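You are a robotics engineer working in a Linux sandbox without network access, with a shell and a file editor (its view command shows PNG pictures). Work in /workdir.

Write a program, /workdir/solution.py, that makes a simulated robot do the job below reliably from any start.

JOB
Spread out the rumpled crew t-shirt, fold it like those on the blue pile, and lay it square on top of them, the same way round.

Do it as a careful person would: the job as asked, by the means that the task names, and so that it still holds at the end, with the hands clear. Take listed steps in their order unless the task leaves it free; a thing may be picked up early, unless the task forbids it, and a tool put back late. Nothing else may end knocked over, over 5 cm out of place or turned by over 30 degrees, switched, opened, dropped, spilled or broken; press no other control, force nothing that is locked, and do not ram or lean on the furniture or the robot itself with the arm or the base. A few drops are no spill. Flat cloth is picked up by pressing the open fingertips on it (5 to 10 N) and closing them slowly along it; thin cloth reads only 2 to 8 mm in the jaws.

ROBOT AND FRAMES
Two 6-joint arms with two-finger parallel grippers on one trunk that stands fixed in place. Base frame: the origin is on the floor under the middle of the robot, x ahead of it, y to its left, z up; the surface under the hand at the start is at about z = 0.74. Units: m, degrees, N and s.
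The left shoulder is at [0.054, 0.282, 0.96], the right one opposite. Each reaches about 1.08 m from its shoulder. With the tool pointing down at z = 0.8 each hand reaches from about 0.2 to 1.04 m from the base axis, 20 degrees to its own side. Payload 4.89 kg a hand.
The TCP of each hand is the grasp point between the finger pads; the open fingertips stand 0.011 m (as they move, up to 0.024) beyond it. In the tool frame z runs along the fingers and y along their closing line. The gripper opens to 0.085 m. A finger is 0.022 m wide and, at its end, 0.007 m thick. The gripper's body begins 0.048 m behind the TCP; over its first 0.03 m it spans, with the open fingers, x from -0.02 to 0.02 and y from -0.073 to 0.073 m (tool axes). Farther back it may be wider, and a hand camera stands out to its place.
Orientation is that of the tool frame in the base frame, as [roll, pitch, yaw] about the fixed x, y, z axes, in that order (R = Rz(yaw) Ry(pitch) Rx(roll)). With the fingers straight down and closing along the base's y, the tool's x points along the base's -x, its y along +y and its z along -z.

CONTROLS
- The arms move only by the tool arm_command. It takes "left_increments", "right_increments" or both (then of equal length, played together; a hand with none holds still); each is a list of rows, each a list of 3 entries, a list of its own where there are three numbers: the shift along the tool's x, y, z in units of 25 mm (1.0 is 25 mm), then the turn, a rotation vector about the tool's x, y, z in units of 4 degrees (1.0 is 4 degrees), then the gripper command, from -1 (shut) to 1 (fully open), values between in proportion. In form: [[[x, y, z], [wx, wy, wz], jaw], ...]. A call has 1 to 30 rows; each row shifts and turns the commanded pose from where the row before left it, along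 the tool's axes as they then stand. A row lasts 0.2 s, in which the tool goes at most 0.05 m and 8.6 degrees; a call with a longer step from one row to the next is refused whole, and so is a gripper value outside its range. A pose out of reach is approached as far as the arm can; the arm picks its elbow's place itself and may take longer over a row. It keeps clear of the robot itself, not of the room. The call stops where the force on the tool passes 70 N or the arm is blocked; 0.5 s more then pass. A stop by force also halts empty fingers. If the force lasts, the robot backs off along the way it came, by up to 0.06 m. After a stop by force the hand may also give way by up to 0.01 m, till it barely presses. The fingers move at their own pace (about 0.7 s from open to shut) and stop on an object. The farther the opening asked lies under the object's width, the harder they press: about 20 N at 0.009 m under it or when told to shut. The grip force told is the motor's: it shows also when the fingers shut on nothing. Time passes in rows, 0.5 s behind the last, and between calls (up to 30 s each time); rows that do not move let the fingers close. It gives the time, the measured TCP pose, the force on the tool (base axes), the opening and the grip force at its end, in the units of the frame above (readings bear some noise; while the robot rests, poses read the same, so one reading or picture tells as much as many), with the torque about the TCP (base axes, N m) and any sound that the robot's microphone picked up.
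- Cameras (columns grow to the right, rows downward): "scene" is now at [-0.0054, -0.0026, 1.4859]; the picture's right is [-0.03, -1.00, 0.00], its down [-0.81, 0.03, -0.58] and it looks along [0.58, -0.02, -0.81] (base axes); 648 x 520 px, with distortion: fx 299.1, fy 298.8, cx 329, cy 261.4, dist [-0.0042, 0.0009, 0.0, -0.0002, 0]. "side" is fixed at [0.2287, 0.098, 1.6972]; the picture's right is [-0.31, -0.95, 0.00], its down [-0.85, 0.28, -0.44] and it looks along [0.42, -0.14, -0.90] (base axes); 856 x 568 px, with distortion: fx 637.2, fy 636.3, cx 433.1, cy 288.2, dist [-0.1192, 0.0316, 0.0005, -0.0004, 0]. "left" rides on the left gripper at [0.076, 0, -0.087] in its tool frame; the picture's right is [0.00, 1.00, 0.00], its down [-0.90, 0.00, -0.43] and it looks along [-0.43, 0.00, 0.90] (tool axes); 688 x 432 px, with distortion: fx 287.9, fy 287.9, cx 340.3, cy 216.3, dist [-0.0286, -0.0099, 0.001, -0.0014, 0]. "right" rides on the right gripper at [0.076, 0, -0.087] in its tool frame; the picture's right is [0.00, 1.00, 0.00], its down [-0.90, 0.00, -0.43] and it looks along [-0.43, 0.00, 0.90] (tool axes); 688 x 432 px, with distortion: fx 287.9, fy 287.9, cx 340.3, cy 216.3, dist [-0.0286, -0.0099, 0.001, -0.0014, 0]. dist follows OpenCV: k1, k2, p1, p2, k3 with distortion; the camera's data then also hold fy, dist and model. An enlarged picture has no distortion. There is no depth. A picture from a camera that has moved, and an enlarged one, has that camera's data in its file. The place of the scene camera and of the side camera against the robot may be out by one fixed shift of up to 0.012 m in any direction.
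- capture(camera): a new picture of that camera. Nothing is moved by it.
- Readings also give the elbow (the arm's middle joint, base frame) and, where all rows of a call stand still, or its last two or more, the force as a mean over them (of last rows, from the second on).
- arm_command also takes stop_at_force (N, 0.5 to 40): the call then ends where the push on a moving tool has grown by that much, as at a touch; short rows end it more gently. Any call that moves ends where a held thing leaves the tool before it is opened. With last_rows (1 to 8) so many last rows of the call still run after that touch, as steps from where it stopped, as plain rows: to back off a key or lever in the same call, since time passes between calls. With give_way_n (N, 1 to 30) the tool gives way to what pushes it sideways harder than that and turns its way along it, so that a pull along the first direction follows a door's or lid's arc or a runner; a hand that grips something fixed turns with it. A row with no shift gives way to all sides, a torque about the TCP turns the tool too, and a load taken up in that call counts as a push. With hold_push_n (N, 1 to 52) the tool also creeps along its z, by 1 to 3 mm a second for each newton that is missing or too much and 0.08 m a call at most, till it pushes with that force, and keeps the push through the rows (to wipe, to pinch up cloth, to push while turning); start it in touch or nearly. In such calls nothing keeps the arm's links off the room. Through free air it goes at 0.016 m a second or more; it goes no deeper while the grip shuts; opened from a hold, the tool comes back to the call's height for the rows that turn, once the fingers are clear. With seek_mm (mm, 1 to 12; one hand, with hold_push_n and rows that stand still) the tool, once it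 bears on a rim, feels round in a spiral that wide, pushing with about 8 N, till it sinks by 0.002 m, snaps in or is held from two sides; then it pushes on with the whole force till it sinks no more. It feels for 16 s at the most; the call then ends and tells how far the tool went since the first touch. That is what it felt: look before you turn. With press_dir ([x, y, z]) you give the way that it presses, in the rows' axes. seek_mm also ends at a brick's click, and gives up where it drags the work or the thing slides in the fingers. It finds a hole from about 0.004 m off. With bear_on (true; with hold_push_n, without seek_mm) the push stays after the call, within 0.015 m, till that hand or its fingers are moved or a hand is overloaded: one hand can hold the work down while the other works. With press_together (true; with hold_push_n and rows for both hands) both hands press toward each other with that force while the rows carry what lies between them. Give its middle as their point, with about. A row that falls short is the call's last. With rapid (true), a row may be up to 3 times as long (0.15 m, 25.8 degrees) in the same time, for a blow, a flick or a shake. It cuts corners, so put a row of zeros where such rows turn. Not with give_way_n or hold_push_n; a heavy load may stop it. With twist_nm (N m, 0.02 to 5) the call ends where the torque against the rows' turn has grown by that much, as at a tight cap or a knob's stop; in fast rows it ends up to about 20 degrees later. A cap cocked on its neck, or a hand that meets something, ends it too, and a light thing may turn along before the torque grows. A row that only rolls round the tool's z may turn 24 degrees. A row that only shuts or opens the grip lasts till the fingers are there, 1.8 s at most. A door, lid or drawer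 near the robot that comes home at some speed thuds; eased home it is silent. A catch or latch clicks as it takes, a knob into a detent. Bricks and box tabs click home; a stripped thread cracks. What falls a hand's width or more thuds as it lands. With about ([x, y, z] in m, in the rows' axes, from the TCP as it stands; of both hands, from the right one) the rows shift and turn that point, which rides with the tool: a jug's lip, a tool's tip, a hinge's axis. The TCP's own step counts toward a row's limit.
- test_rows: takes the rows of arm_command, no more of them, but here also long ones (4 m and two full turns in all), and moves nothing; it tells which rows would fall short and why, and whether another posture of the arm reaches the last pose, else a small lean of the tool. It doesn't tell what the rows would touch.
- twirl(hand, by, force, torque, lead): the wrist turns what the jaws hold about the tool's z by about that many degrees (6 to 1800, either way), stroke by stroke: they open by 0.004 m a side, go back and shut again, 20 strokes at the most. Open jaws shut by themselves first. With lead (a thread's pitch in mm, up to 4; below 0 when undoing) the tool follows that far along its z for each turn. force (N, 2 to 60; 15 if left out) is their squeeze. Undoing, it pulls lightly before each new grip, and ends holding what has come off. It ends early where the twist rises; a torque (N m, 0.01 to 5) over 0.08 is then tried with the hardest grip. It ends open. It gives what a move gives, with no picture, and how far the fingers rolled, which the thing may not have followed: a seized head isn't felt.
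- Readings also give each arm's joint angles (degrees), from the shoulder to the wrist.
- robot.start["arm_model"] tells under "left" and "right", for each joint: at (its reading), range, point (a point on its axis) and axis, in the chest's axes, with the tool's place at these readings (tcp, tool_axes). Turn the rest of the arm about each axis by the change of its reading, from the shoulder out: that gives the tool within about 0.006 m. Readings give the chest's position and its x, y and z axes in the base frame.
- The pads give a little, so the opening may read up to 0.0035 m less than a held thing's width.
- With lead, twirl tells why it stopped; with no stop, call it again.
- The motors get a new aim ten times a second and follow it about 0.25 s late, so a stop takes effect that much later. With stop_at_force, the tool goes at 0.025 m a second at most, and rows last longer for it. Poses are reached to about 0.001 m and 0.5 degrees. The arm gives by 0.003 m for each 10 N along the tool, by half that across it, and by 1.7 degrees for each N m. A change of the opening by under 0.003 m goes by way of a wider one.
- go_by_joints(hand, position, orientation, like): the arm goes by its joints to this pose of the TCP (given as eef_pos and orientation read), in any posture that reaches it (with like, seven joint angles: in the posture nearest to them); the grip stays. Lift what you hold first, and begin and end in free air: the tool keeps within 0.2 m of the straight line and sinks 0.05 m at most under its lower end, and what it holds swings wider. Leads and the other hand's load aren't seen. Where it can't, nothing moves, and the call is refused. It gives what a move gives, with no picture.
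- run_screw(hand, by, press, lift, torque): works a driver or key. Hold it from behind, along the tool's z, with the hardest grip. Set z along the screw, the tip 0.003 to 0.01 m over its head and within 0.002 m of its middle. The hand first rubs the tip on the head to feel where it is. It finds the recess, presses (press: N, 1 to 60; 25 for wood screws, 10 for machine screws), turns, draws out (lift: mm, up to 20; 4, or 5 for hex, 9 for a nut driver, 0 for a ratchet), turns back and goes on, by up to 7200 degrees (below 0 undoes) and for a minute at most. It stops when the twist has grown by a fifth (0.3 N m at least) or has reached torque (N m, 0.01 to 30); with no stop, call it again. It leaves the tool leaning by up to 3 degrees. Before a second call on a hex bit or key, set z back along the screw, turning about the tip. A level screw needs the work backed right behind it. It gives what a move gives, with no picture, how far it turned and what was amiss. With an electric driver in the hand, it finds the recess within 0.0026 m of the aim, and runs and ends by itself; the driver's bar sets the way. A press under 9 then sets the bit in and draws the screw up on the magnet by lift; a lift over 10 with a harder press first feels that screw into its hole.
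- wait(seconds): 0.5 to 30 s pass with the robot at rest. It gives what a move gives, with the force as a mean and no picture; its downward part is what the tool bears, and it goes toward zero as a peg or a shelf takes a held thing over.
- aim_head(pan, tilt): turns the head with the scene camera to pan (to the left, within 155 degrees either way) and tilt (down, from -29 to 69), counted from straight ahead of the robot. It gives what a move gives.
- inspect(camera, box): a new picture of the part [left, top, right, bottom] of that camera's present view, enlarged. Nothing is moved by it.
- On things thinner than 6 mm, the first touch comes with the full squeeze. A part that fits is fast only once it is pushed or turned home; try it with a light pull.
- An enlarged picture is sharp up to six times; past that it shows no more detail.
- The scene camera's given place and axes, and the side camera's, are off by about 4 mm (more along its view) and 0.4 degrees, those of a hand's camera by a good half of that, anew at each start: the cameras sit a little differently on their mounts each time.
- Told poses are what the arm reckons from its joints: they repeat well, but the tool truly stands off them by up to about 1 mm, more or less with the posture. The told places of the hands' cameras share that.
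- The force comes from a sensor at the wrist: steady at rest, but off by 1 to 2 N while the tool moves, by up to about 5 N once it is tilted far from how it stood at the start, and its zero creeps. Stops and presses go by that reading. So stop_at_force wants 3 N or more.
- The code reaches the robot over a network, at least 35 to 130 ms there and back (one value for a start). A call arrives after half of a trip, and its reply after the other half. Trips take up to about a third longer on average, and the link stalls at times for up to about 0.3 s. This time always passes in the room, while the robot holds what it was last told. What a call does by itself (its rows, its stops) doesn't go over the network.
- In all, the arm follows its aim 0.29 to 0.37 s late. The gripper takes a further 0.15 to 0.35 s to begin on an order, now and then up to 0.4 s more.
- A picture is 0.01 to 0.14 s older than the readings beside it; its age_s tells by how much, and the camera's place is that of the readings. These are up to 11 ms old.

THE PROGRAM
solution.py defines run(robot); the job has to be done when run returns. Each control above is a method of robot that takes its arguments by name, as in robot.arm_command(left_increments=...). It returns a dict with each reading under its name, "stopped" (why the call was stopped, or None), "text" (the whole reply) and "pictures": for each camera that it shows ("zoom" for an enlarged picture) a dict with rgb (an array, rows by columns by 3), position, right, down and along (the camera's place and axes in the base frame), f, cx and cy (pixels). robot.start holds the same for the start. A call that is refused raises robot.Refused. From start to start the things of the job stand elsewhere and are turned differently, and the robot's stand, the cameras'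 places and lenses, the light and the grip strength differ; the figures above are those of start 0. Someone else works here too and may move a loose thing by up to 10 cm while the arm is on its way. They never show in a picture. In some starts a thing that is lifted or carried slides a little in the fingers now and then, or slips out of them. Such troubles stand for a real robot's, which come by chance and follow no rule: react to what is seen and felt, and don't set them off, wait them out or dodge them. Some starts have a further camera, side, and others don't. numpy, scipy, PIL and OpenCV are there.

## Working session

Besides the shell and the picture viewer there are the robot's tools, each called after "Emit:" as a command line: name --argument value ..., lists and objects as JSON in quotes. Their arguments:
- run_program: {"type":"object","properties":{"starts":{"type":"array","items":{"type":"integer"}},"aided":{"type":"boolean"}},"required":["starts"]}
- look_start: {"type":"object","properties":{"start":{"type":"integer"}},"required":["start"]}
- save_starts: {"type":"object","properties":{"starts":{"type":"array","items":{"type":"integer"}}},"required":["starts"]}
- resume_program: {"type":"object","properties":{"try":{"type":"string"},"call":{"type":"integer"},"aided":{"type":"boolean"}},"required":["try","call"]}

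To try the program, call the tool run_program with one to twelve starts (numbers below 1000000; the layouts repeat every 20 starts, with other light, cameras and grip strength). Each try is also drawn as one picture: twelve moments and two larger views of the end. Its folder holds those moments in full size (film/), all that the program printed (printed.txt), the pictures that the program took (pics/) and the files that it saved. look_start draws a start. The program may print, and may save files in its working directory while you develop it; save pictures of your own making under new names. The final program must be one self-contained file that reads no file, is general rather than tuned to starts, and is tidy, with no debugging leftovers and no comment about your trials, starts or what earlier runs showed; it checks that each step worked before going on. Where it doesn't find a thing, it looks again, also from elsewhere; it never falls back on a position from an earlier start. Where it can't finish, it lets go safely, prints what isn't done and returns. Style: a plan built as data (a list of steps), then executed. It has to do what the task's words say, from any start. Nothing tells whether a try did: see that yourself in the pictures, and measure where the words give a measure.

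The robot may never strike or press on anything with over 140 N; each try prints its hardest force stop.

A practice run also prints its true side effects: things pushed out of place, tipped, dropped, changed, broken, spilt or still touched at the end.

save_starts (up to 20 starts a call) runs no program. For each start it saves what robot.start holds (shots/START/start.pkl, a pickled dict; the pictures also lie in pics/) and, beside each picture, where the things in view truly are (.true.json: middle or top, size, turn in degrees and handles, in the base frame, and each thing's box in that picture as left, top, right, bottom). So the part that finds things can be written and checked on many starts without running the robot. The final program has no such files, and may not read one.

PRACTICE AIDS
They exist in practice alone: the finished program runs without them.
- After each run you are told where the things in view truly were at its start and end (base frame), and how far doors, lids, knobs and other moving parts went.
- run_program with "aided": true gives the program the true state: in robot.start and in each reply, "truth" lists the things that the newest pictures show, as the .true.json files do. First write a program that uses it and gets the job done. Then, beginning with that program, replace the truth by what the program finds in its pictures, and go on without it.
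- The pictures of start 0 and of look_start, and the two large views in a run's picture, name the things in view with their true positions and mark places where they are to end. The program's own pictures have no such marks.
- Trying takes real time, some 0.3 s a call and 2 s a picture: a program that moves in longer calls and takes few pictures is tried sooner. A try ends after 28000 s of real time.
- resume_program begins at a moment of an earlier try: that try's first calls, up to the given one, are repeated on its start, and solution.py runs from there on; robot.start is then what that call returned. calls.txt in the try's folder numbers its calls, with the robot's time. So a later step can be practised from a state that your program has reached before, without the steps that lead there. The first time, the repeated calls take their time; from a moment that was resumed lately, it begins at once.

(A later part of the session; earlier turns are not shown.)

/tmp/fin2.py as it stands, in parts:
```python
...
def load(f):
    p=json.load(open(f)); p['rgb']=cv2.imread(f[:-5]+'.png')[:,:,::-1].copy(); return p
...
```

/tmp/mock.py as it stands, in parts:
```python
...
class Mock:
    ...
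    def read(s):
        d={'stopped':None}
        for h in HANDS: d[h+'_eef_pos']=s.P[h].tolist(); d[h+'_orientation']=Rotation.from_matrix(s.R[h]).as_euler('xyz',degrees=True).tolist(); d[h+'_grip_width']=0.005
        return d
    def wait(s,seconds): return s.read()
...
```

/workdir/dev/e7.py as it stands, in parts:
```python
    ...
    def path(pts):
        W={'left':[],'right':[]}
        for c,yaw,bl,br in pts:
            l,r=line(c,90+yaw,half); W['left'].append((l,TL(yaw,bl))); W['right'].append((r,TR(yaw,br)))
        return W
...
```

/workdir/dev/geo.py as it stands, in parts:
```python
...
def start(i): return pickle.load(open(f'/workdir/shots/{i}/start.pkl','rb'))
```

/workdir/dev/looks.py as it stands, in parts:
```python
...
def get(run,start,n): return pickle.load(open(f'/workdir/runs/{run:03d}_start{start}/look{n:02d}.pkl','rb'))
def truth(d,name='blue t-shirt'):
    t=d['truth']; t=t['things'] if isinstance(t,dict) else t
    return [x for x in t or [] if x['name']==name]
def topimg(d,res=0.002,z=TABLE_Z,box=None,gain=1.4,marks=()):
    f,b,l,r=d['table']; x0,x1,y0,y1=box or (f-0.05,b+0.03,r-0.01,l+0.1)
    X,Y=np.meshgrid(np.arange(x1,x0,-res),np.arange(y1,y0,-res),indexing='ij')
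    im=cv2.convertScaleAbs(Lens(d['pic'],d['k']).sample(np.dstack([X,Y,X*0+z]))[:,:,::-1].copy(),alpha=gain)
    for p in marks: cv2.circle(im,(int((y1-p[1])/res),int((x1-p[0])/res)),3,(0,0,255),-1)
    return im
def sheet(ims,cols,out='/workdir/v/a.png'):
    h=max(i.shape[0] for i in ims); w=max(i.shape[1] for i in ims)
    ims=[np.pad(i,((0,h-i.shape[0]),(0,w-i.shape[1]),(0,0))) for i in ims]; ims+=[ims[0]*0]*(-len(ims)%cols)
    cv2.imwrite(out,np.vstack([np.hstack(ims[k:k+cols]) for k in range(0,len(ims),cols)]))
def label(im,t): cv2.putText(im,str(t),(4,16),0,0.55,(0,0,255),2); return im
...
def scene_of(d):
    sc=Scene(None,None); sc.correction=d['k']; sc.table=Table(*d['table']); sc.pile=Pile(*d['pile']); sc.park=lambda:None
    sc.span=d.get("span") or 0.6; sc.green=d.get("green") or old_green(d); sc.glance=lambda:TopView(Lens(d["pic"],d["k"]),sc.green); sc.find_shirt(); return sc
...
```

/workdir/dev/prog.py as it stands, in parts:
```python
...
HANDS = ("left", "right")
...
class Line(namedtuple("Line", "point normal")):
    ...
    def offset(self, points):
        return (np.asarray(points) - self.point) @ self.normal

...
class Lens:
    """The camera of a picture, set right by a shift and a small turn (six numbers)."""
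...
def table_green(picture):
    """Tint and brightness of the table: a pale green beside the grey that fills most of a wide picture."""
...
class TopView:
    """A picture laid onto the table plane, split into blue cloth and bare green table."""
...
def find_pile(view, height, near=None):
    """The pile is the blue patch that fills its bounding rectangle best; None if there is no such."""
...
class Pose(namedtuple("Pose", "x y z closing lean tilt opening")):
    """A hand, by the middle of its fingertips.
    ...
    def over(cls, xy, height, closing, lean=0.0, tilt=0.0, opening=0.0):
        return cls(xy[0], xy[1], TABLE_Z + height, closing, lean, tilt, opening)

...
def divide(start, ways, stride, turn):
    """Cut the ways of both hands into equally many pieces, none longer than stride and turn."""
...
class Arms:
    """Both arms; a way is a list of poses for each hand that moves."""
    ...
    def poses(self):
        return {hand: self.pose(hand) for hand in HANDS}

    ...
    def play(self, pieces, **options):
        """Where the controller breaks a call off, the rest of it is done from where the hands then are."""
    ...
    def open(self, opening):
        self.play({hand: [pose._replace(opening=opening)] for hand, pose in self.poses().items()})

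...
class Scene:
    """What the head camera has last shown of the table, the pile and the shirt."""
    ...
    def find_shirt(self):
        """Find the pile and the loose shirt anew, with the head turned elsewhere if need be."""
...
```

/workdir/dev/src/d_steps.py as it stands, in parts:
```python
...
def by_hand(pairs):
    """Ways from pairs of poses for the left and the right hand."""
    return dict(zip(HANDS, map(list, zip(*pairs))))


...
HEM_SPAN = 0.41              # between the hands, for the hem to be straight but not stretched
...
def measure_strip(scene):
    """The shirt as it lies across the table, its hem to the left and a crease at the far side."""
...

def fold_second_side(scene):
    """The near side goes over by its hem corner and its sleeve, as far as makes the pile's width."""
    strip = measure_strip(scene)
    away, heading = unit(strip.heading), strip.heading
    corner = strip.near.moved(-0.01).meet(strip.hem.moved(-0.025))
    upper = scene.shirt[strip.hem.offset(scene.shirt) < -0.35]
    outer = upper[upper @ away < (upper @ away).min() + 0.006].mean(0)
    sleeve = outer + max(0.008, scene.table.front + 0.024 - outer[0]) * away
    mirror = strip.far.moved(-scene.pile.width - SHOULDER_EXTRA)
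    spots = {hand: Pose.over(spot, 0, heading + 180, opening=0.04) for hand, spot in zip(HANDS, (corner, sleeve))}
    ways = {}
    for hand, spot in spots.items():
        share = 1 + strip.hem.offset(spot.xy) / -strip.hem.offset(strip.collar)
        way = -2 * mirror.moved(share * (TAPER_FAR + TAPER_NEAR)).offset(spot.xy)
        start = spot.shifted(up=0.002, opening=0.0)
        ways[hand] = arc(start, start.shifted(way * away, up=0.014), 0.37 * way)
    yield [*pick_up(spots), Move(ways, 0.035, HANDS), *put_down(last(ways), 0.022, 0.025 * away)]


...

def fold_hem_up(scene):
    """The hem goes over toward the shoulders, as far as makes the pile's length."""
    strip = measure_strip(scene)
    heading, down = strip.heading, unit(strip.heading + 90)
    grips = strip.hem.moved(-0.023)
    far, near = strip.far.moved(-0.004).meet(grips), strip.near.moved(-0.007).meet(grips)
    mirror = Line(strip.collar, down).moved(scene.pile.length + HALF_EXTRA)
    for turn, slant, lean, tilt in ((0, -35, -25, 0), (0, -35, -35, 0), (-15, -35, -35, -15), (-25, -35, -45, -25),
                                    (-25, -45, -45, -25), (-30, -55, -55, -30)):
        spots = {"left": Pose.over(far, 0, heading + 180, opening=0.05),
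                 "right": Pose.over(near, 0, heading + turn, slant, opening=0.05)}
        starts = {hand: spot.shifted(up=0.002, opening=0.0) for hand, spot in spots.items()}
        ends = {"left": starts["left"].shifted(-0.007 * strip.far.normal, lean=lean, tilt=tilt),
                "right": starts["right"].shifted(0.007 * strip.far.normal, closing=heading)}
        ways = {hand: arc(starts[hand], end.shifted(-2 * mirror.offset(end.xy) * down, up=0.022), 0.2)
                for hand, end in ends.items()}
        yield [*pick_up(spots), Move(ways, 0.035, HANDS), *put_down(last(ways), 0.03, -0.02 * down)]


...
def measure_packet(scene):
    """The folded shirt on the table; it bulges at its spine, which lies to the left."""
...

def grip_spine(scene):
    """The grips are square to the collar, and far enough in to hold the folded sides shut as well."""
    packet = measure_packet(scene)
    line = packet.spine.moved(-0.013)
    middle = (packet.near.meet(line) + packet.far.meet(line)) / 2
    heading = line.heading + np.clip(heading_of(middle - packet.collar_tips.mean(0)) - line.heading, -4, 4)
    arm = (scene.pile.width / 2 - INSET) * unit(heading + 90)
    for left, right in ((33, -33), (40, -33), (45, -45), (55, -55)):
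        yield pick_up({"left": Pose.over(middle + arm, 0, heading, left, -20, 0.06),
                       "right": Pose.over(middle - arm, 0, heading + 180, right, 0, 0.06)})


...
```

View /workdir/runs/036_start230/film.png

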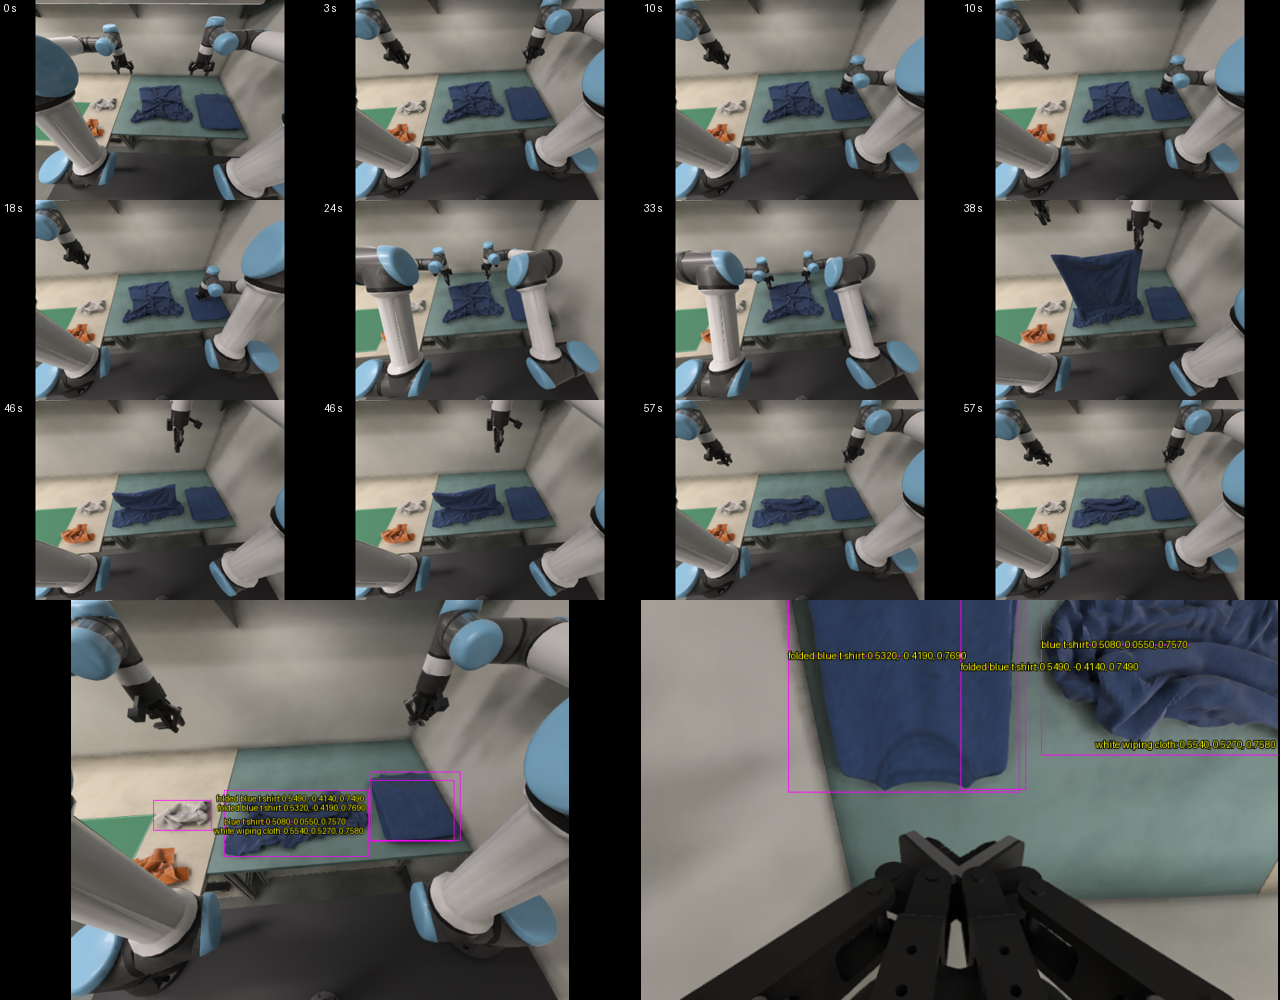

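```bash
cd /workdir/runs; cat 036_start230/calls.txt | tr '\n' ';'; echo; ls 036_start230/pics 036_start230/film | tr '\n' ' '; echo; for d in *_start10 *_start30 *_start110 *_start210; do echo "$d: $(tail -1 $d/calls.txt) | $(tail -2 $d/printed.txt | cut -c1-150 | tr '\n' ' ')"; done; cd /workdir; python /tmp/fin2.py 36 2>&1 | tail -14
```

```text
1 1.5 s arm_command;2 2.6 s aim_head;3 2.7 s capture;4 2.9 s inspect;5 5.1 s arm_command;6 5.1 s inspect;7 5.2 s inspect;8 7.5 s arm_command;9 7.6 s inspect;10 7.6 s inspect;11 10.4 s arm_command;12 14.1 s arm_command;13 17.7 s arm_command;14 20.0 s arm_command;15 20.0 s inspect;16 20.2 s inspect;17 20.3 s test_rows;18 24.0 s arm_command;19 24.1 s inspect;20 25.3 s arm_command;21 27.0 s arm_command;22 32.9 s arm_command;23 33.0 s inspect;24 33.2 s test_rows;25 37.4 s arm_command;26 38.5 s arm_command;27 39.4 s arm_command;28 46.0 s arm_command;29 48.3 s arm_command;30 50.6 s arm_command;31 50.6 s inspect;32 50.8 s inspect;33 50.9 s inspect;34 56.6 s arm_command;
036_start230/film: 00_0s.png 01_3s.png 02_10s.png 03_10s.png 04_18s.png 05_24s.png 06_33s.png 07_38s.png 08_46s.png 09_46s.png 10_57s.png 11_57s.png  036_start230/pics: 000_left.json 000_left.png 000_right.json 000_right.png 000_scene.json 000_scene.png 000_side.json 000_side.png 003_scene.json 003_scene.png 004_zoom.json 004_zoom.png 006_zoom.json 006_zoom.png 007_zoom.json 007_zoom.png 009_zoom.json 009_zoom.png 010_zoom.json 010_zoom.png 017_zoom.json 017_zoom.png 018_zoom.json 018_zoom.png 022_zoom.json 022_zoom.png 027_zoom.json 027_zoom.png 037_zoom.json 037_zoom.png 038_zoom.json 038_zoom.png 039_zoom.json 039_zoom.png 
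015_start10: 51 79.2 s capture | not done: fold the first side EXC Trouble("the shirt is out of the arms' reach") 
016_start10: 89 174.0 s inspect | not done: lay the shirt on the pile 
017_start10: 45 83.0 s arm_command | 
019_start30: 73 132.4 s arm_command | while setting the shirt down, the arms stopped: stopped in row 12 (right hand): the force on the tool passed its limit at 70 N (the readings are from  Stopped: the arms stopped: stopped in row 4 (right hand): the force on the tool passed its limit at 70 N (the readings are from after the stop); the c 
035_start30: 50 79.7 s arm_command | 0.0025:38.7/1 0.0025:39.4/0 0.0025:39.6/0 0.0025:39.7/0 0.004:39.2/-0 0.004:39.3/1 0.004:39.4/0 0.004:39.6/-0 0.02:37.1/4 0.02:37.3/3 0.02:38.1/1 0.02 
028_start110: 95 183.0 s arm_command | The shirt is folded and lies on the pile. 
035_start110: 50 84.0 s arm_command | 0.0025:40.0/0 0.0025:40.2/0 0.0025:40.3/1 0.0025:40.4/1 0.004:38.1/3 0.004:39.8/1 0.004:39.9/0 0.004:40.1/0 0.02:37.6/6! 0.02:38.3/4 0.02:38.6/3 0.02: 
034_start210: 104 179.9 s inspect | The shirt is folded and lies on the pile. 
035_start210: 50 78.5 s arm_command | 0.0025:38.1/1 0.0025:38.8/0 0.0025:39.5/-0 0.0025:39.5/0 0.004:37.4/3 0.004:37.9/2 0.004:38.7/0 0.004:39.0/-1 0.02:37.1/3 0.02:38.0/1 0.02:39.3/-1 0.0 
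206 collar tips beyond pile end -5 | wall side beyond pile edge: max +0 median -11 | left outline beyond pile foot +0
208 collar tips beyond pile end +2 | wall side beyond pile edge: max +0 median -2 | left outline beyond pile foot +0
212 collar tips beyond pile end +8 | wall side beyond pile edge: max +3 median -2 | left outline beyond pile foot +0
215 collar tips beyond pile end +3 | wall side beyond pile edge: max +6 median -1 | left outline beyond pile foot +0
216 collar tips beyond pile end +2 | wall side beyond pile edge: max +5 median +1 | left outline beyond pile foot -2
217 collar tips beyond pile end -6 | wall side beyond pile edge: max -6 median -12 | left outline beyond pile foot -2
218 collar tips beyond pile end +9 | wall side beyond pile edge: max +10 median -1 | left outline beyond pile foot +0
219 collar tips beyond pile end +10 | wall side beyond pile edge: max +11 median -0 | left outline beyond pile foot +0
222 collar tips beyond pile end +0 | wall side beyond pile edge: max +9 median +3 | left outline beyond pile foot +0
223 collar tips beyond pile end -4 | wall side beyond pile edge: max +3 median -1 | left outline beyond pile foot +0
230 collar tips beyond pile end -32 | wall side beyond pile edge: max -25 median -27 | left outline beyond pile foot +0
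233 collar tips beyond pile end +3 | wall side beyond pile edge: max +6 median -8 | left outline beyond pile foot +0
```

```bash
cd /workdir/runs; tail -6 017_start10/log.txt | cut -c1-260; echo; grep -E "^[0-9]+ \[" 028_start110/log.txt | sed -n 8,22p | cut -c1-140; cd /workdir/dev; python - <<'E'
import pickle
for s in (110,130,150,109,111):
    d=pickle.load(open(f'/workdir/shots/{s}/start.pkl','rb')); print(s,{k:v for k,v in d.items() if k not in('pictures','arm_model','text','truth') and ('grip' in k or 'force' in k or 'clock' in k or 'torque' in k)})
E
cat > src/x6.py <<'E'

def _run(robot):
    def show(tag, st):
        print(tag, f"{st['clock']:.1f}", *[f"{h[0].upper()} {np.round(st[h+'_eef_pos'],3)} F={np.round(st[h+'_contact_force'],1)} w={st[h+'_grip_width']*1000:.1f} g={st[h+'_finger_force']}" for h in HANDS], (st["stopped"] or "")[:130])
    show("start", robot.start); print(robot.start["text"][:600])
    for h in HANDS: robot.capture(camera=h)
    for k in range(3): show("wait", robot.wait(seconds=0.5))
    for h in HANDS: robot.capture(camera=h)
E
./build.sh z_debug.py x6.py
```

```text
40 [67.3|588] n=5 L [0.94  0.193 0.768] F=[-1.1 -0.1  5.4] w=40.3 R [0.424 0.074 0.84 ] F=[ 0.3  0.4 -0.2] w=4.0 
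41 [70.2|652] n=2 L [0.94  0.193 0.769] F=[-0.2 -1.6  6.5] w=3.6 R [0.424 0.074 0.84 ] F=[ 0.5 -0.1 -0.6] w=4.0 
== turn_over from call 41
43 [76.4|754] n=27 L [0.292 0.387 1.241] F=[ 0.6 -1.4 -0.5] w=3.6 R [ 0.29  -0.211  1.242] F=[ 0.8  0.8 -0.4] w=4.0 
44 [82.4|870] n=26 L [0.809 0.388 0.777] F=[-0.7 -0.4  1.6] w=3.6 R [ 0.81  -0.211  0.777] F=[-0.2  0.3 -0.3] w=4.0 
45 [83.0|914] n=1 L [0.862 0.395 0.849] F=[-7423.3  -982.5 15494.8] w=0.0 R [ 0.81  -0.211  0.777] F=[ 7.8 19.8 -3.5] w=0.0 stopped in row 1: the simulation cannot go on; the commanded pose is now the measured one

19 [24.1|79] n=2 L [0.75  0.236 0.773] F=[0.  0.  1.5] w=45.2 R [ 0.805 -0.122  0.774] F=[-0.6  0.2  0.6] w=45.2 
20 [25.9|136] n=5 L [0.75  0.236 0.766] F=[ 0.2 -0.2  0.8] w=45.2 R [ 0.805 -0.122  0.769] F=[-0.3  0.3  0.8] w=45.2 
21 [28.2|213] n=2 L [0.75  0.236 0.766] F=[-0.2 -0.2  4.7] w=4.3 R [ 0.805 -0.122  0.768] F=[-1.3 -0.2  6.2] w=6.0 
24 [35.4|528] n=30 L [0.269 0.284 1.14 ] F=[ 0.7 -0.5  0. ] w=4.3 R [ 0.27  -0.126  1.142] F=[ 0.3 -0.1 -0.2] w=6.0 
25 [37.6|609] n=7 L [0.361 0.285 0.874] F=[0.2 0.2 0.3] w=4.3 R [ 0.361 -0.126  0.873] F=[-0.4  0.5  0.1] w=6.0 
26 [41.6|791] n=16 L [0.935 0.285 0.779] F=[-0.3 -1.  -0.1] w=4.1 R [ 0.935 -0.126  0.78 ] F=[-0.3 -0.6  1.8] w=5.6 
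27 [43.2|839] n=1 L [0.935 0.285 0.779] F=[-0.1 -0.7 -0.3] w=30.0 R [ 0.935 -0.126  0.779] F=[ 0.  -0.2  2.1] w=30.0 
28 [44.6|865] n=3 L [0.94  0.285 0.84 ] F=[-0.2 -1.2  0.1] w=30.0 R [ 0.939 -0.125  0.841] F=[-0.4  0.   1.6] w=29.5 
29 [48.3|870] n=14 L [0.619 0.417 1.103] F=[-0.4  0.1  0.6] w=0.0 R [ 0.598 -0.359  1.101] F=[-0.3  0.   0.1] w=0.0 
32 [52.9|879] n=17 L [0.813 0.421 0.922] F=[ 0.3 -1.   0.8] w=40.0 R [0.368 0.223 0.84 ] F=[-0.8  0.4  0.5] w=40.0 
34 [54.4|892] n=2 L [0.813 0.42  0.922] F=[-0.1 -0.5  0.6] w=40.0 R [0.368 0.222 0.774] F=[-0.2  0.3  0.4] w=40.0 
35 [56.2|939] n=5 L [0.813 0.42  0.922] F=[-0.3  0.4 -0.2] w=40.0 R [0.367 0.222 0.766] F=[-1.1 -0.7  5.7] w=40.5 
36 [62.2|1132] n=2 L [0.813 0.42  0.922] F=[ 0.2 -0.7  0.2] w=40.0 R [0.368 0.222 0.768] F=[-0.6 -0.7  5.2] w=3.6 
38 [65.3|1232] n=10 L [0.813 0.42  0.922] F=[ 0.4 -0.7  0.5] w=40.0 R [0.427 0.072 0.841] F=[-0.4  0.2  0.3] w=3.2 
41 [67.8|1305] n=6 L [0.92  0.21  0.831] F=[ 0.  -1.   0.4] w=40.0 R [0.427 0.072 0.841] F=[-0.2  0.8  0.2] w=3.2 
110 {'clock': 0.0, 'left_contact_force': [0.0, 0.0, 0.0], 'left_torque': [0.0, 0.0, 0.0], 'left_grip_width': 0.0853, 'left_finger_force': 0.0, 'right_contact_force': [0.0, 0.0, 0.0], 'right_torque': [0.0, 0.0, 0.0], 'right_grip_width': 0.0853, 'right_finger_force': 0.0}
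130 {'clock': 0.0, 'left_contact_force': [0.0, 0.0, 0.0], 'left_torque': [0.0, 0.0, 0.0], 'left_grip_width': 0.0852, 'left_finger_force': 0.0, 'right_contact_force': [0.0, 0.0, 0.0], 'right_torque': [0.0, 0.0, 0.0], 'right_grip_width': 0.0852, 'right_finger_force': 0.0}
150 {'clock': 0.0, 'left_contact_force': [0.0, 0.0, 0.0], 'left_torque': [0.0, 0.0, 0.0], 'left_grip_width': 0.0853, 'left_finger_force': 0.1, 'right_contact_force': [0.0, 0.0, 0.0], 'right_torque': [0.0, 0.0, 0.0], 'right_grip_width': 0.0853, 'right_finger_force': 0.1}
109 {'clock': 0.0, 'left_contact_force': [0.0, 0.0, 0.0], 'left_torque': [0.0, 0.0, 0.0], 'left_grip_width': 0.0851, 'left_finger_force': 0.1, 'right_contact_force': [0.0, 0.0, 0.0], 'right_torque': [0.0, 0.0, 0.0], 'right_grip_width': 0.0851, 'right_finger_force': 0.1}
111 {'clock': 0.0, 'left_contact_force': [0.0, 0.0, 0.0], 'left_torque': [0.0, 0.0, 0.0], 'left_grip_width': 0.0851, 'left_finger_force': 0.1, 'right_contact_force': [0.0, 0.0, 0.0], 'right_torque': [0.0, 0.0, 0.0], 'right_grip_width': 0.0851, 'right_finger_force': 0.1}
```

Emit:
resume_program --try "036_start230" --call 26 --aided true

```text
start 230: the program ran to its end; ended at 42 s after 7 calls; force stops 1, the hardest at 434 N; side effects: none; picture: runs/037_start230/film.png
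truly, at the start (base frame, m): blue t-shirt middle [0.555, 0.019, 0.754], its own corners (two of the hem, then the upper outer ends) [[0.825, -0.131, 0.746], [0.744, 0.255, 0.741], [0.39, 0.256, 0.746], [0.456, -0.201, 0.745]], the middle of its top edge [0.435, 0.019, 0.776], 44% lying open; white wiping cloth middle [0.554, 0.527, 0.758], its own corners [[0.595, 0.443, 0.741], [0.518, 0.48, 0.741], [0.507, 0.527, 0.741], [0.59, 0.657, 0.741]], 30% lying open; folded blue t-shirt middle [0.532, -0.419, 0.769], turned -89.0 degrees; folded blue t-shirt middle [0.549, -0.414, 0.749], turned -91.0 degrees
truly, at the end (base frame, m): blue t-shirt middle [0.51, 0.052, 0.757], its own corners (two of the hem, then the upper outer ends) [[0.538, -0.138, 0.794], [0.61, 0.274, 0.742], [0.362, 0.323, 0.746], [0.461, -0.205, 0.745]], the middle of its top edge [0.422, 0.038, 0.742], 33% lying open
start 38.5 L [0.661 0.288 1.331] F=[-0.3  0.9  1.3] w=0.0 g=0.1 R [ 0.53  -0.125  1.227] F=[ 2.8  1.  -2.5] w=5.7 g=0.1 stopped in row 3 (left hand): the force on the tool passed its limit at 434 N (the readings are from after the stop); the commande
clock: 38.5
left_eef_pos: [0.6606, 0.2881, 1.3312]
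left_orientation: [151.8, 0.0, 89.7]
left_contact_force: [-0.3, 0.9, 1.3]
left_torque: [-0.13, 0.02, 0.01]
left_grip_width: 0.0
left_finger_force: 0.1
left_joint angles: [-0.2, 2.8, 0.0, 70.4, 101.5, 89.8, -90.5]
left_elbow: [0.0811, 0.4129, 1.3841]
right_eef_pos: [0.5297, -0.1252, 1.2269]
right_orientation: [179.4, -0.1, -90.4]
right_contact_force: [2.8, 1.0, -2.5]
right_torque: [-0.13, 0.27, 0.02]
right_grip_width: 0.0057
right_finger_force: 0.1
right_joint angles: [18.1, 7.7, 0.0, 69.1, 76.3, 90.0, -71.4]
right_elbow: [0.1121, -0.3959, 1.38
wait 39.6 L [0.702 0.292 1.498] F=[-1.7  0.4  0.5] w=0.0 g=0.0 R [ 0.529 -0.126  1.227] F=[-0.3  0.9  0.1] w=7.1 g=0.1 
wait 40.7 L [0.702 0.292 1.498] F=[-1.4  0.6  0.5] w=0.0 g=0.1 R [ 0.529 -0.126  1.227] F=[-0.6  1.   0.7] w=7.1 g=0.1 
wait 41.7 L [0.702 0.292 1.498] F=[-1.7  0.4  0.4] w=0.0 g=0.2 R [ 0.529 -0.126  1.227] F=[-0.3  1.   0.6] w=8.0 g=0.1
```

```bash
cd /workdir/dev; cat > src/x6.py <<'E'

def _run(robot):
    def show(tag, st):
        print(tag, f"{st['clock']:.1f}", *[f"{h[0].upper()} {np.round(st[h+'_eef_pos'],3)} F={np.round(st[h+'_contact_force'],1)} w={st[h+'_grip_width']*1000:.1f} g={st[h+'_finger_force']}" for h in HANDS], (st["stopped"] or "")[:130])
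    show("start", robot.start)
    for h in HANDS: robot.capture(camera=h)
    robot.capture(camera="scene")
    arms = Arms(robot); arms.aim = {"left": Pose(0, 0, 0, 0, 0, 0, 0.0), "right": Pose(0, 0, 0, 180, 0, 0, 0.0)}
    def both(depth, height): return [Pose.over((0.30 + depth, 0.08 + side * HEM_SPAN / 2), height, closing) for side, closing in ((1, 0), (-1, 180))]
    pcs = divide(arms.poses(), by_hand([both(0.12, 0.66), both(-0.03, 0.66)]), 0.045, 7.8)
    for k in range(0, len(pcs["left"]), 3):
        arms.play({h: pcs[h][k:k + 3] for h in HANDS}); show("move", arms.readings)
        if arms.readings["stopped"]: break
    for h in HANDS: robot.capture(camera=h)
E
./build.sh z_debug.py x6.py; cd ../runs; for s in 100 101 104 105 110; do echo $s $(grep -E "^[0-9]+ \[" 028_start$s/log.txt | grep -E "n=5 " | sed -E 's/.*L \[[^]]*\] F=\[[^]]* ([-0-9.]+) *\] w.*F=\[[^]]* ([-0-9.]+) *\] w.*/\1,\2/' | cut -c1-12); done
```

```text
100 4.4,4.2 0.2,4.8 3.7,0.2 2.,1.2 4.8,5.5 5.9,3.7 -0.7,0.4
101 2.8,6.4 0.,6.6 5.1,0.1 1.2,2. 6.,5.6 5.3,4.3 1.1,0.4
104 -0.1,-0.9 1.7,4.1 -0.3,4.7 5.4,-0.5 1.7,1.9 1.5,6.1 5.5,3.5 2.4,1.6
105 2.4,5.6 -0.3,5.5 3.2,-0.4 1.6,1.4 3.2,2.9 3.7,3.1
110 0.8,0.8 -0.2,5.7 5.7,-0.2 0.7,0.6 1.,5.7 5.6,6.1 0.5,0.4
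```

Emit:
resume_program --try "036_start230" --call 25 --aided true

```text
start 230: the program ran to its end; ended at 45 s after 9 calls; force stops 0; side effects: crew tee is still touched; picture: runs/038_start230/film.png
truly, at the start (base frame, m): blue t-shirt middle [0.555, 0.019, 0.754], its own corners (two of the hem, then the upper outer ends) [[0.825, -0.131, 0.746], [0.744, 0.255, 0.741], [0.39, 0.256, 0.746], [0.456, -0.201, 0.745]], the middle of its top edge [0.435, 0.019, 0.776], 44% lying open; white wiping cloth middle [0.554, 0.527, 0.758], its own corners [[0.595, 0.443, 0.741], [0.518, 0.48, 0.741], [0.507, 0.527, 0.741], [0.59, 0.657, 0.741]], 30% lying open; folded blue t-shirt middle [0.532, -0.419, 0.769], turned -89.0 degrees; folded blue t-shirt middle [0.549, -0.414, 0.749], turned -91.0 degrees
truly, at the end (base frame, m): blue t-shirt middle [0.248, 0.071, 1.086], its own corners (two of the hem, then the upper outer ends) [[0.271, -0.136, 1.397], [0.273, 0.308, 1.399], [0.249, 0.317, 0.879], [0.237, -0.146, 0.898]], the middle of its top edge [0.251, 0.058, 0.776], 12% lying open
start 37.4 L [0.54  0.286 1.207] F=[-0.3 -0.4 -0.5] w=4.4 g=30.3 R [ 0.543 -0.127  1.208] F=[-0.1  0.4 -0.6] w=6.3 g=6.7 
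move 39.1 L [0.48  0.286 1.315] F=[ 0.1 -0.1 -0.6] w=4.4 g=29.6 R [ 0.481 -0.125  1.315] F=[-0.8  0.6 -0.7] w=6.3 g=6.9 
move 41.3 L [0.42  0.284 1.424] F=[ 0.1  0.  -0.9] w=4.4 g=29.8 R [ 0.42  -0.126  1.423] F=[ 0.   0.6 -0.9] w=6.3 g=7.4 
move 43.5 L [0.308 0.285 1.423] F=[-0.2 -0.2 -0.4] w=4.4 g=29.5 R [ 0.308 -0.124  1.423] F=[-0.8  0.3 -0.1] w=6.3 g=6.8 
move 44.5 L [0.27  0.286 1.423] F=[-0.5 -0.4 -0.7] w=4.4 g=29.6 R [ 0.269 -0.125  1.423] F=[-0.3  0.5 -0.5] w=6.3 g=7.2
```

View /workdir/v/a.png

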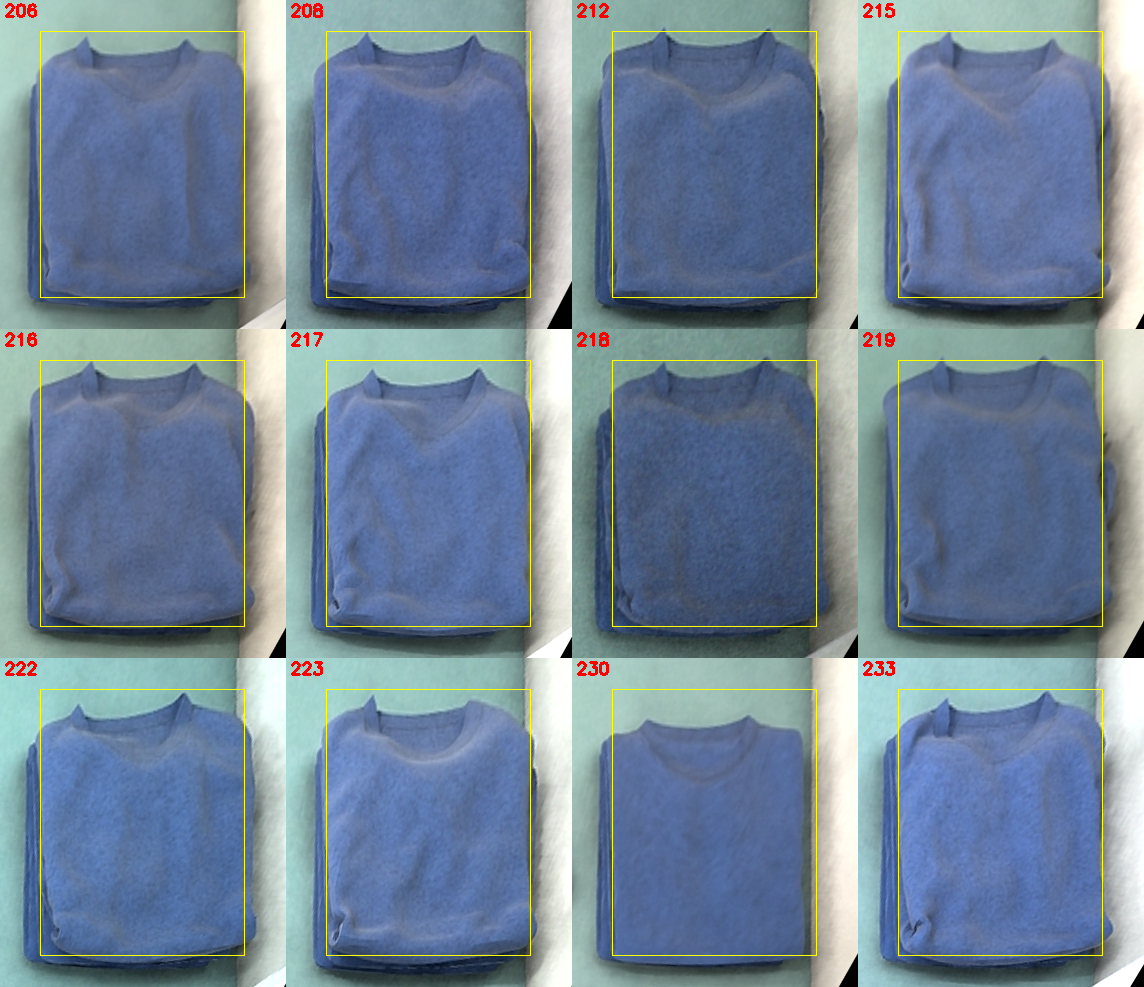

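View /workdir/v/b.png

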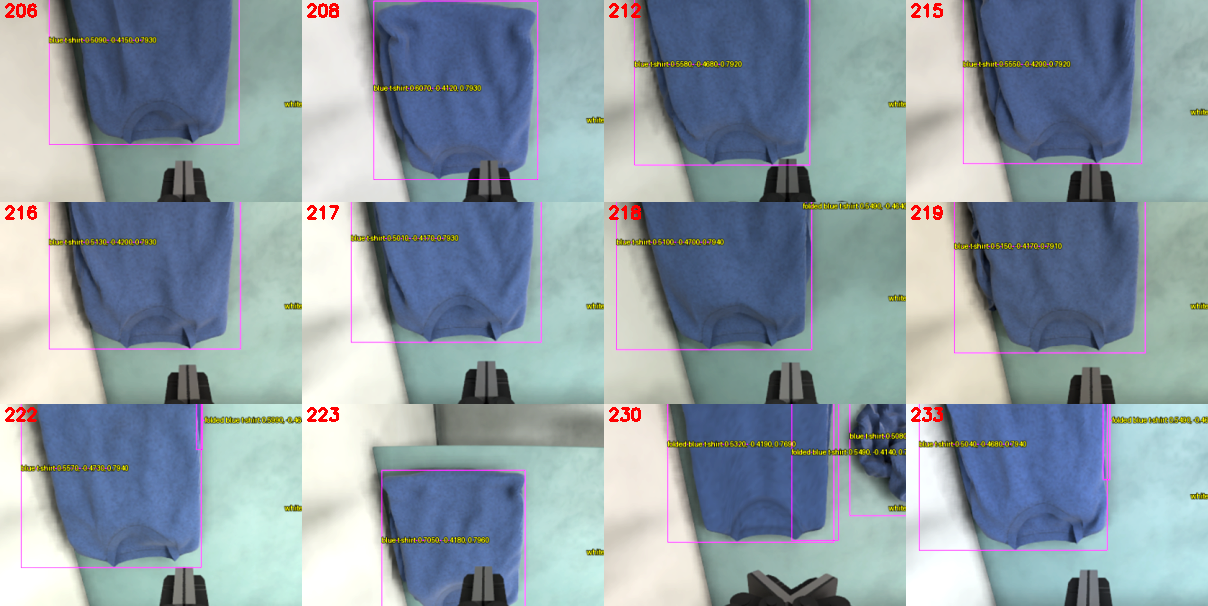

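```bash
cat > /tmp/hc.py <<'E'
import sys; sys.path.insert(0,'/workdir/dev')
from looks import *
import re
for run in map(int,sys.argv[1:]):
  for dd in sorted(glob.glob(f'/workdir/runs/{run:03d}_start*')):
    s=int(dd.split('start')[-1]); log=open(dd+'/log.txt').read(); out=[]
    def before(stage):
        i=log.index('== '+stage); return int(re.findall(r'glance (\d+)',log[:i])[-1])
    try: ns=[before('fold_second_side'),before('fold_hem_up'),before('grip_spine')]
    except ValueError: continue
    for j,n in enumerate(ns):
        d=get(run,s,n); sc=scene_of(d); t=truth(d)[0]; key=[k for k in t if 'own' in k][0]; oc=np.array(t[key])
        if j<2: st=measure_strip(sc); far,near=st.far,st.near
        else: p=measure_packet(sc); far,near=p.far,p.near
        out.append(f"in {-far.offset(oc[1,:2])*1000:4.0f} z{(oc[1,2]-0.74)*1000:3.0f}"+(f" / {-near.offset(oc[0,:2])*1000:4.0f}" if j else ''))
    d=pickle.load(open(sorted(glob.glob(dd+'/look*.pkl'))[-1],'rb')); oc=np.array(truth(d)[0][key]); c=d['pile'][0]
    print(run,s,' | '.join(out),'| final in %4.0f z%3.0f / %4.0f'%((oc[1,1]-c[1]+0.13)*1000,(oc[1,2]-0.779)*1000,(c[1]+0.13-oc[0,1])*1000))
E
cd /workdir; python /tmp/hc.py 28 33
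cat > /tmp/mid.py <<'E'
import sys,json; sys.path.insert(0,'/workdir/dev')
from looks import *
def load(f):
    p=json.load(open(f)); p['rgb']=cv2.imread(f[:-5]+'.png')[:,:,::-1].copy(); return p
ims=[]
for a in sys.argv[1:]:
    run,s=map(int,a.split(':')); zs=sorted(glob.glob(f'/workdir/runs/{run:03d}_start{s}/pics/*_zoom.json'))
    for k,box in ((-11,(0.42,0.9,-0.28,0.47)),(-8,(0.42,0.9,-0.28,0.47)),(-5,(0.42,0.9,-0.28,0.2))):
        ims.append(label(topimg(dict(pic=load(zs[k]),k=np.zeros(6),table=(0,0,0,0)),0.0018,0.75,box,1.7),s))
sheet(ims,3)
E
python /tmp/mid.py 36:219 34:209 36:216 36:206
```

```text
28 100 in   87 z 16 | in   89 z 16 /   74 | in   85 z 34 /   77 | final in   63 z 21 /   52
28 101 in   92 z  8 | in   93 z  9 /   63 | in   57 z 36 /   61 | final in   64 z 17 /   52
28 102 in  106 z  7 | in  107 z  8 /   69 | in   96 z 42 /  107 | final in   65 z 15 /   77
28 103 in  108 z  8 | in  108 z  7 /   77 | in   80 z 32 /   86 | final in  125 z  2 /   36
28 104 in   97 z 13 | in   97 z 14 /   91 | in   75 z 46 /  101 | final in   53 z 33 /   60
28 105 in   96 z 17 | in   97 z 16 /  108 | in   77 z 40 /   97 | final in   48 z 14 /   72
28 107 in  101 z  6 | in  100 z  5 /   98 | in   77 z 29 /   96 | final in   49 z  2 /   69
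28 110 in   98 z 14 | in  100 z 14 /   76 | in   75 z 39 /   71 | final in   48 z 11 /   36
28 113 in  106 z  6 | in  106 z  5 /   52 | in   96 z 28 /   50 | final in   74 z 13 /   47
28 115 in  101 z  6 | in  101 z  6 /   70 | in   84 z 19 /   58 | final in   50 z  5 /   70
28 123 in   99 z  7 | in  102 z  7 /   68 | in   73 z 40 /   69 | final in  115 z 12 /   14
28 128 in  101 z  7 | in  101 z  7 /  108 | in   85 z 37 /  117 | final in   45 z 11 /   62
33 106 in  101 z 10 | in  102 z  9 /   72 | in   75 z 32 /  105 | final in   74 z 13 /   46
33 108 in   89 z  8 | in   89 z  8 /   90 | in   74 z 42 /   89 | final in   77 z  5 /   91
33 109 in  109 z 13 | in  109 z 13 /   66 | in   90 z 29 /   53 | final in   51 z 27 /   85
33 112 in   96 z  4 | in   96 z  3 /   88 | in   68 z 25 /   96 | final in   54 z 11 /   63
33 118 in  104 z  9 | in  106 z  9 /   68 | in   87 z 29 /   93 | final in   86 z  8 /   47
33 121 in  101 z  9 | in  102 z  9 /   95 | in  130 z 30 /  110 | final in  -39 z-17 /   78
33 122 in  108 z 11 | in  108 z 13 /   88 | in   91 z 30 /   83 | final in  232 z  2 /  -65
33 127 in   98 z  6 | in   99 z  6 /   92 | in   75 z 33 /  102 | final in  253 z  2 /  -71
33 133 in   97 z  6 | in   97 z  5 /   84 | in   78 z 35 /   90 | final in   39 z  2 /   33
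33 135 in  101 z  7 | in  103 z  6 /   75 | in   75 z 22 /   72 | final in   65 z  9 /   18
33 143 in   98 z 18 | in  100 z 18 /   60 | in   68 z 42 /   52 | final in   74 z  1 /   65
33 163 in  105 z 13 | in  104 z 13 /   78 | in   88 z 41 /  121 | final in   54 z 10 /   75
```

View /workdir/v/a.png

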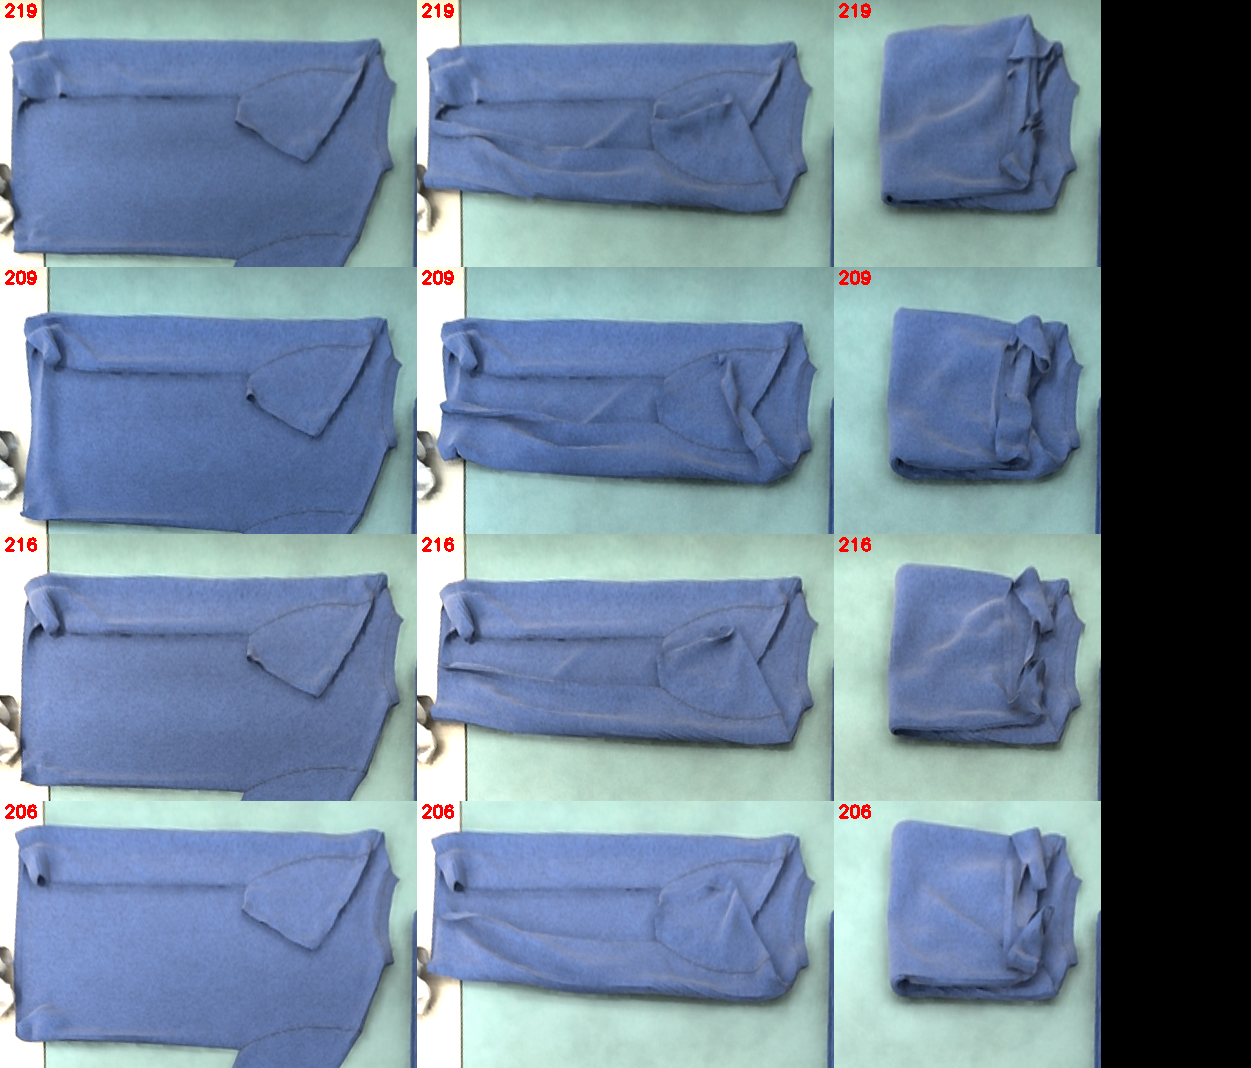

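```bash
cat > /tmp/mid2.py <<'E'
import sys,json; sys.path.insert(0,'/workdir/dev')
from looks import *
def load(f):
    p=json.load(open(f)); p['rgb']=cv2.imread(f[:-5]+'.png')[:,:,::-1].copy(); return p
ims=[]
for a in sys.argv[1:]:
    run,s=map(int,a.split(':')); dd=f'/workdir/runs/{run:03d}_start{s}'; zs=sorted(glob.glob(dd+'/pics/*_zoom.json'))
    g=table_green(load(sorted(glob.glob(dd+'/pics/*_scene.json'))[1]))
    sc=Scene(None,None); sc.park=lambda:None; sc.span=0.62; sc.pile=find_pile(TopView(Lens(load(zs[6])),g),0.039); sc.glance=lambda:TopView(Lens(load(zs[-8])),g); sc.find_shirt()
    st=measure_strip(sc); acts=next(fold_hem_up(sc)); w=acts[-3].ways; spots=[acts[2].ways[h][0].xy for h in HANDS]; ends=[w[h][-1].xy for h in HANDS]
    print(s,'far %.1f near %.1f hem %.1f heading %.1f'%(st.far.heading,st.near.heading%360-180,st.hem.heading-90,st.heading),np.round(spots,3).tolist(),np.round(ends,3).tolist())
    for k,box,m in ((-8,(0.53,0.88,0.26,0.47),spots),(-6,(0.53,0.88,0.26,0.47),()),(-5,(0.53,0.88,-0.26,0.14),ends)):
        ims.append(label(topimg(dict(pic=load(zs[k]),k=np.zeros(6),table=(0,0,0,0)),0.001,0.752 if k<-5 else 0.765,box,1.9,m),s))
rows=[np.hstack(ims[k:k+3]) for k in range(0,len(ims),3)]; sheet(rows,1)
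E
cd /workdir; python /tmp/mid2.py 36:219 34:209 36:206
```

```text
219 far 0.2 near -4.8 hem -0.6 heading -1.1 [[0.809, 0.429], [0.578, 0.429]] [[0.791, -0.13], [0.574, -0.124]]
209 far -0.9 near -4.3 hem 0.1 heading -2.2 [[0.797, 0.405], [0.56, 0.402]] [[0.769, -0.141], [0.547, -0.123]]
206 far -0.8 near -5.8 hem -2.3 heading -2.1 [[0.835, 0.418], [0.601, 0.424]] [[0.807, -0.135], [0.588, -0.127]]
```

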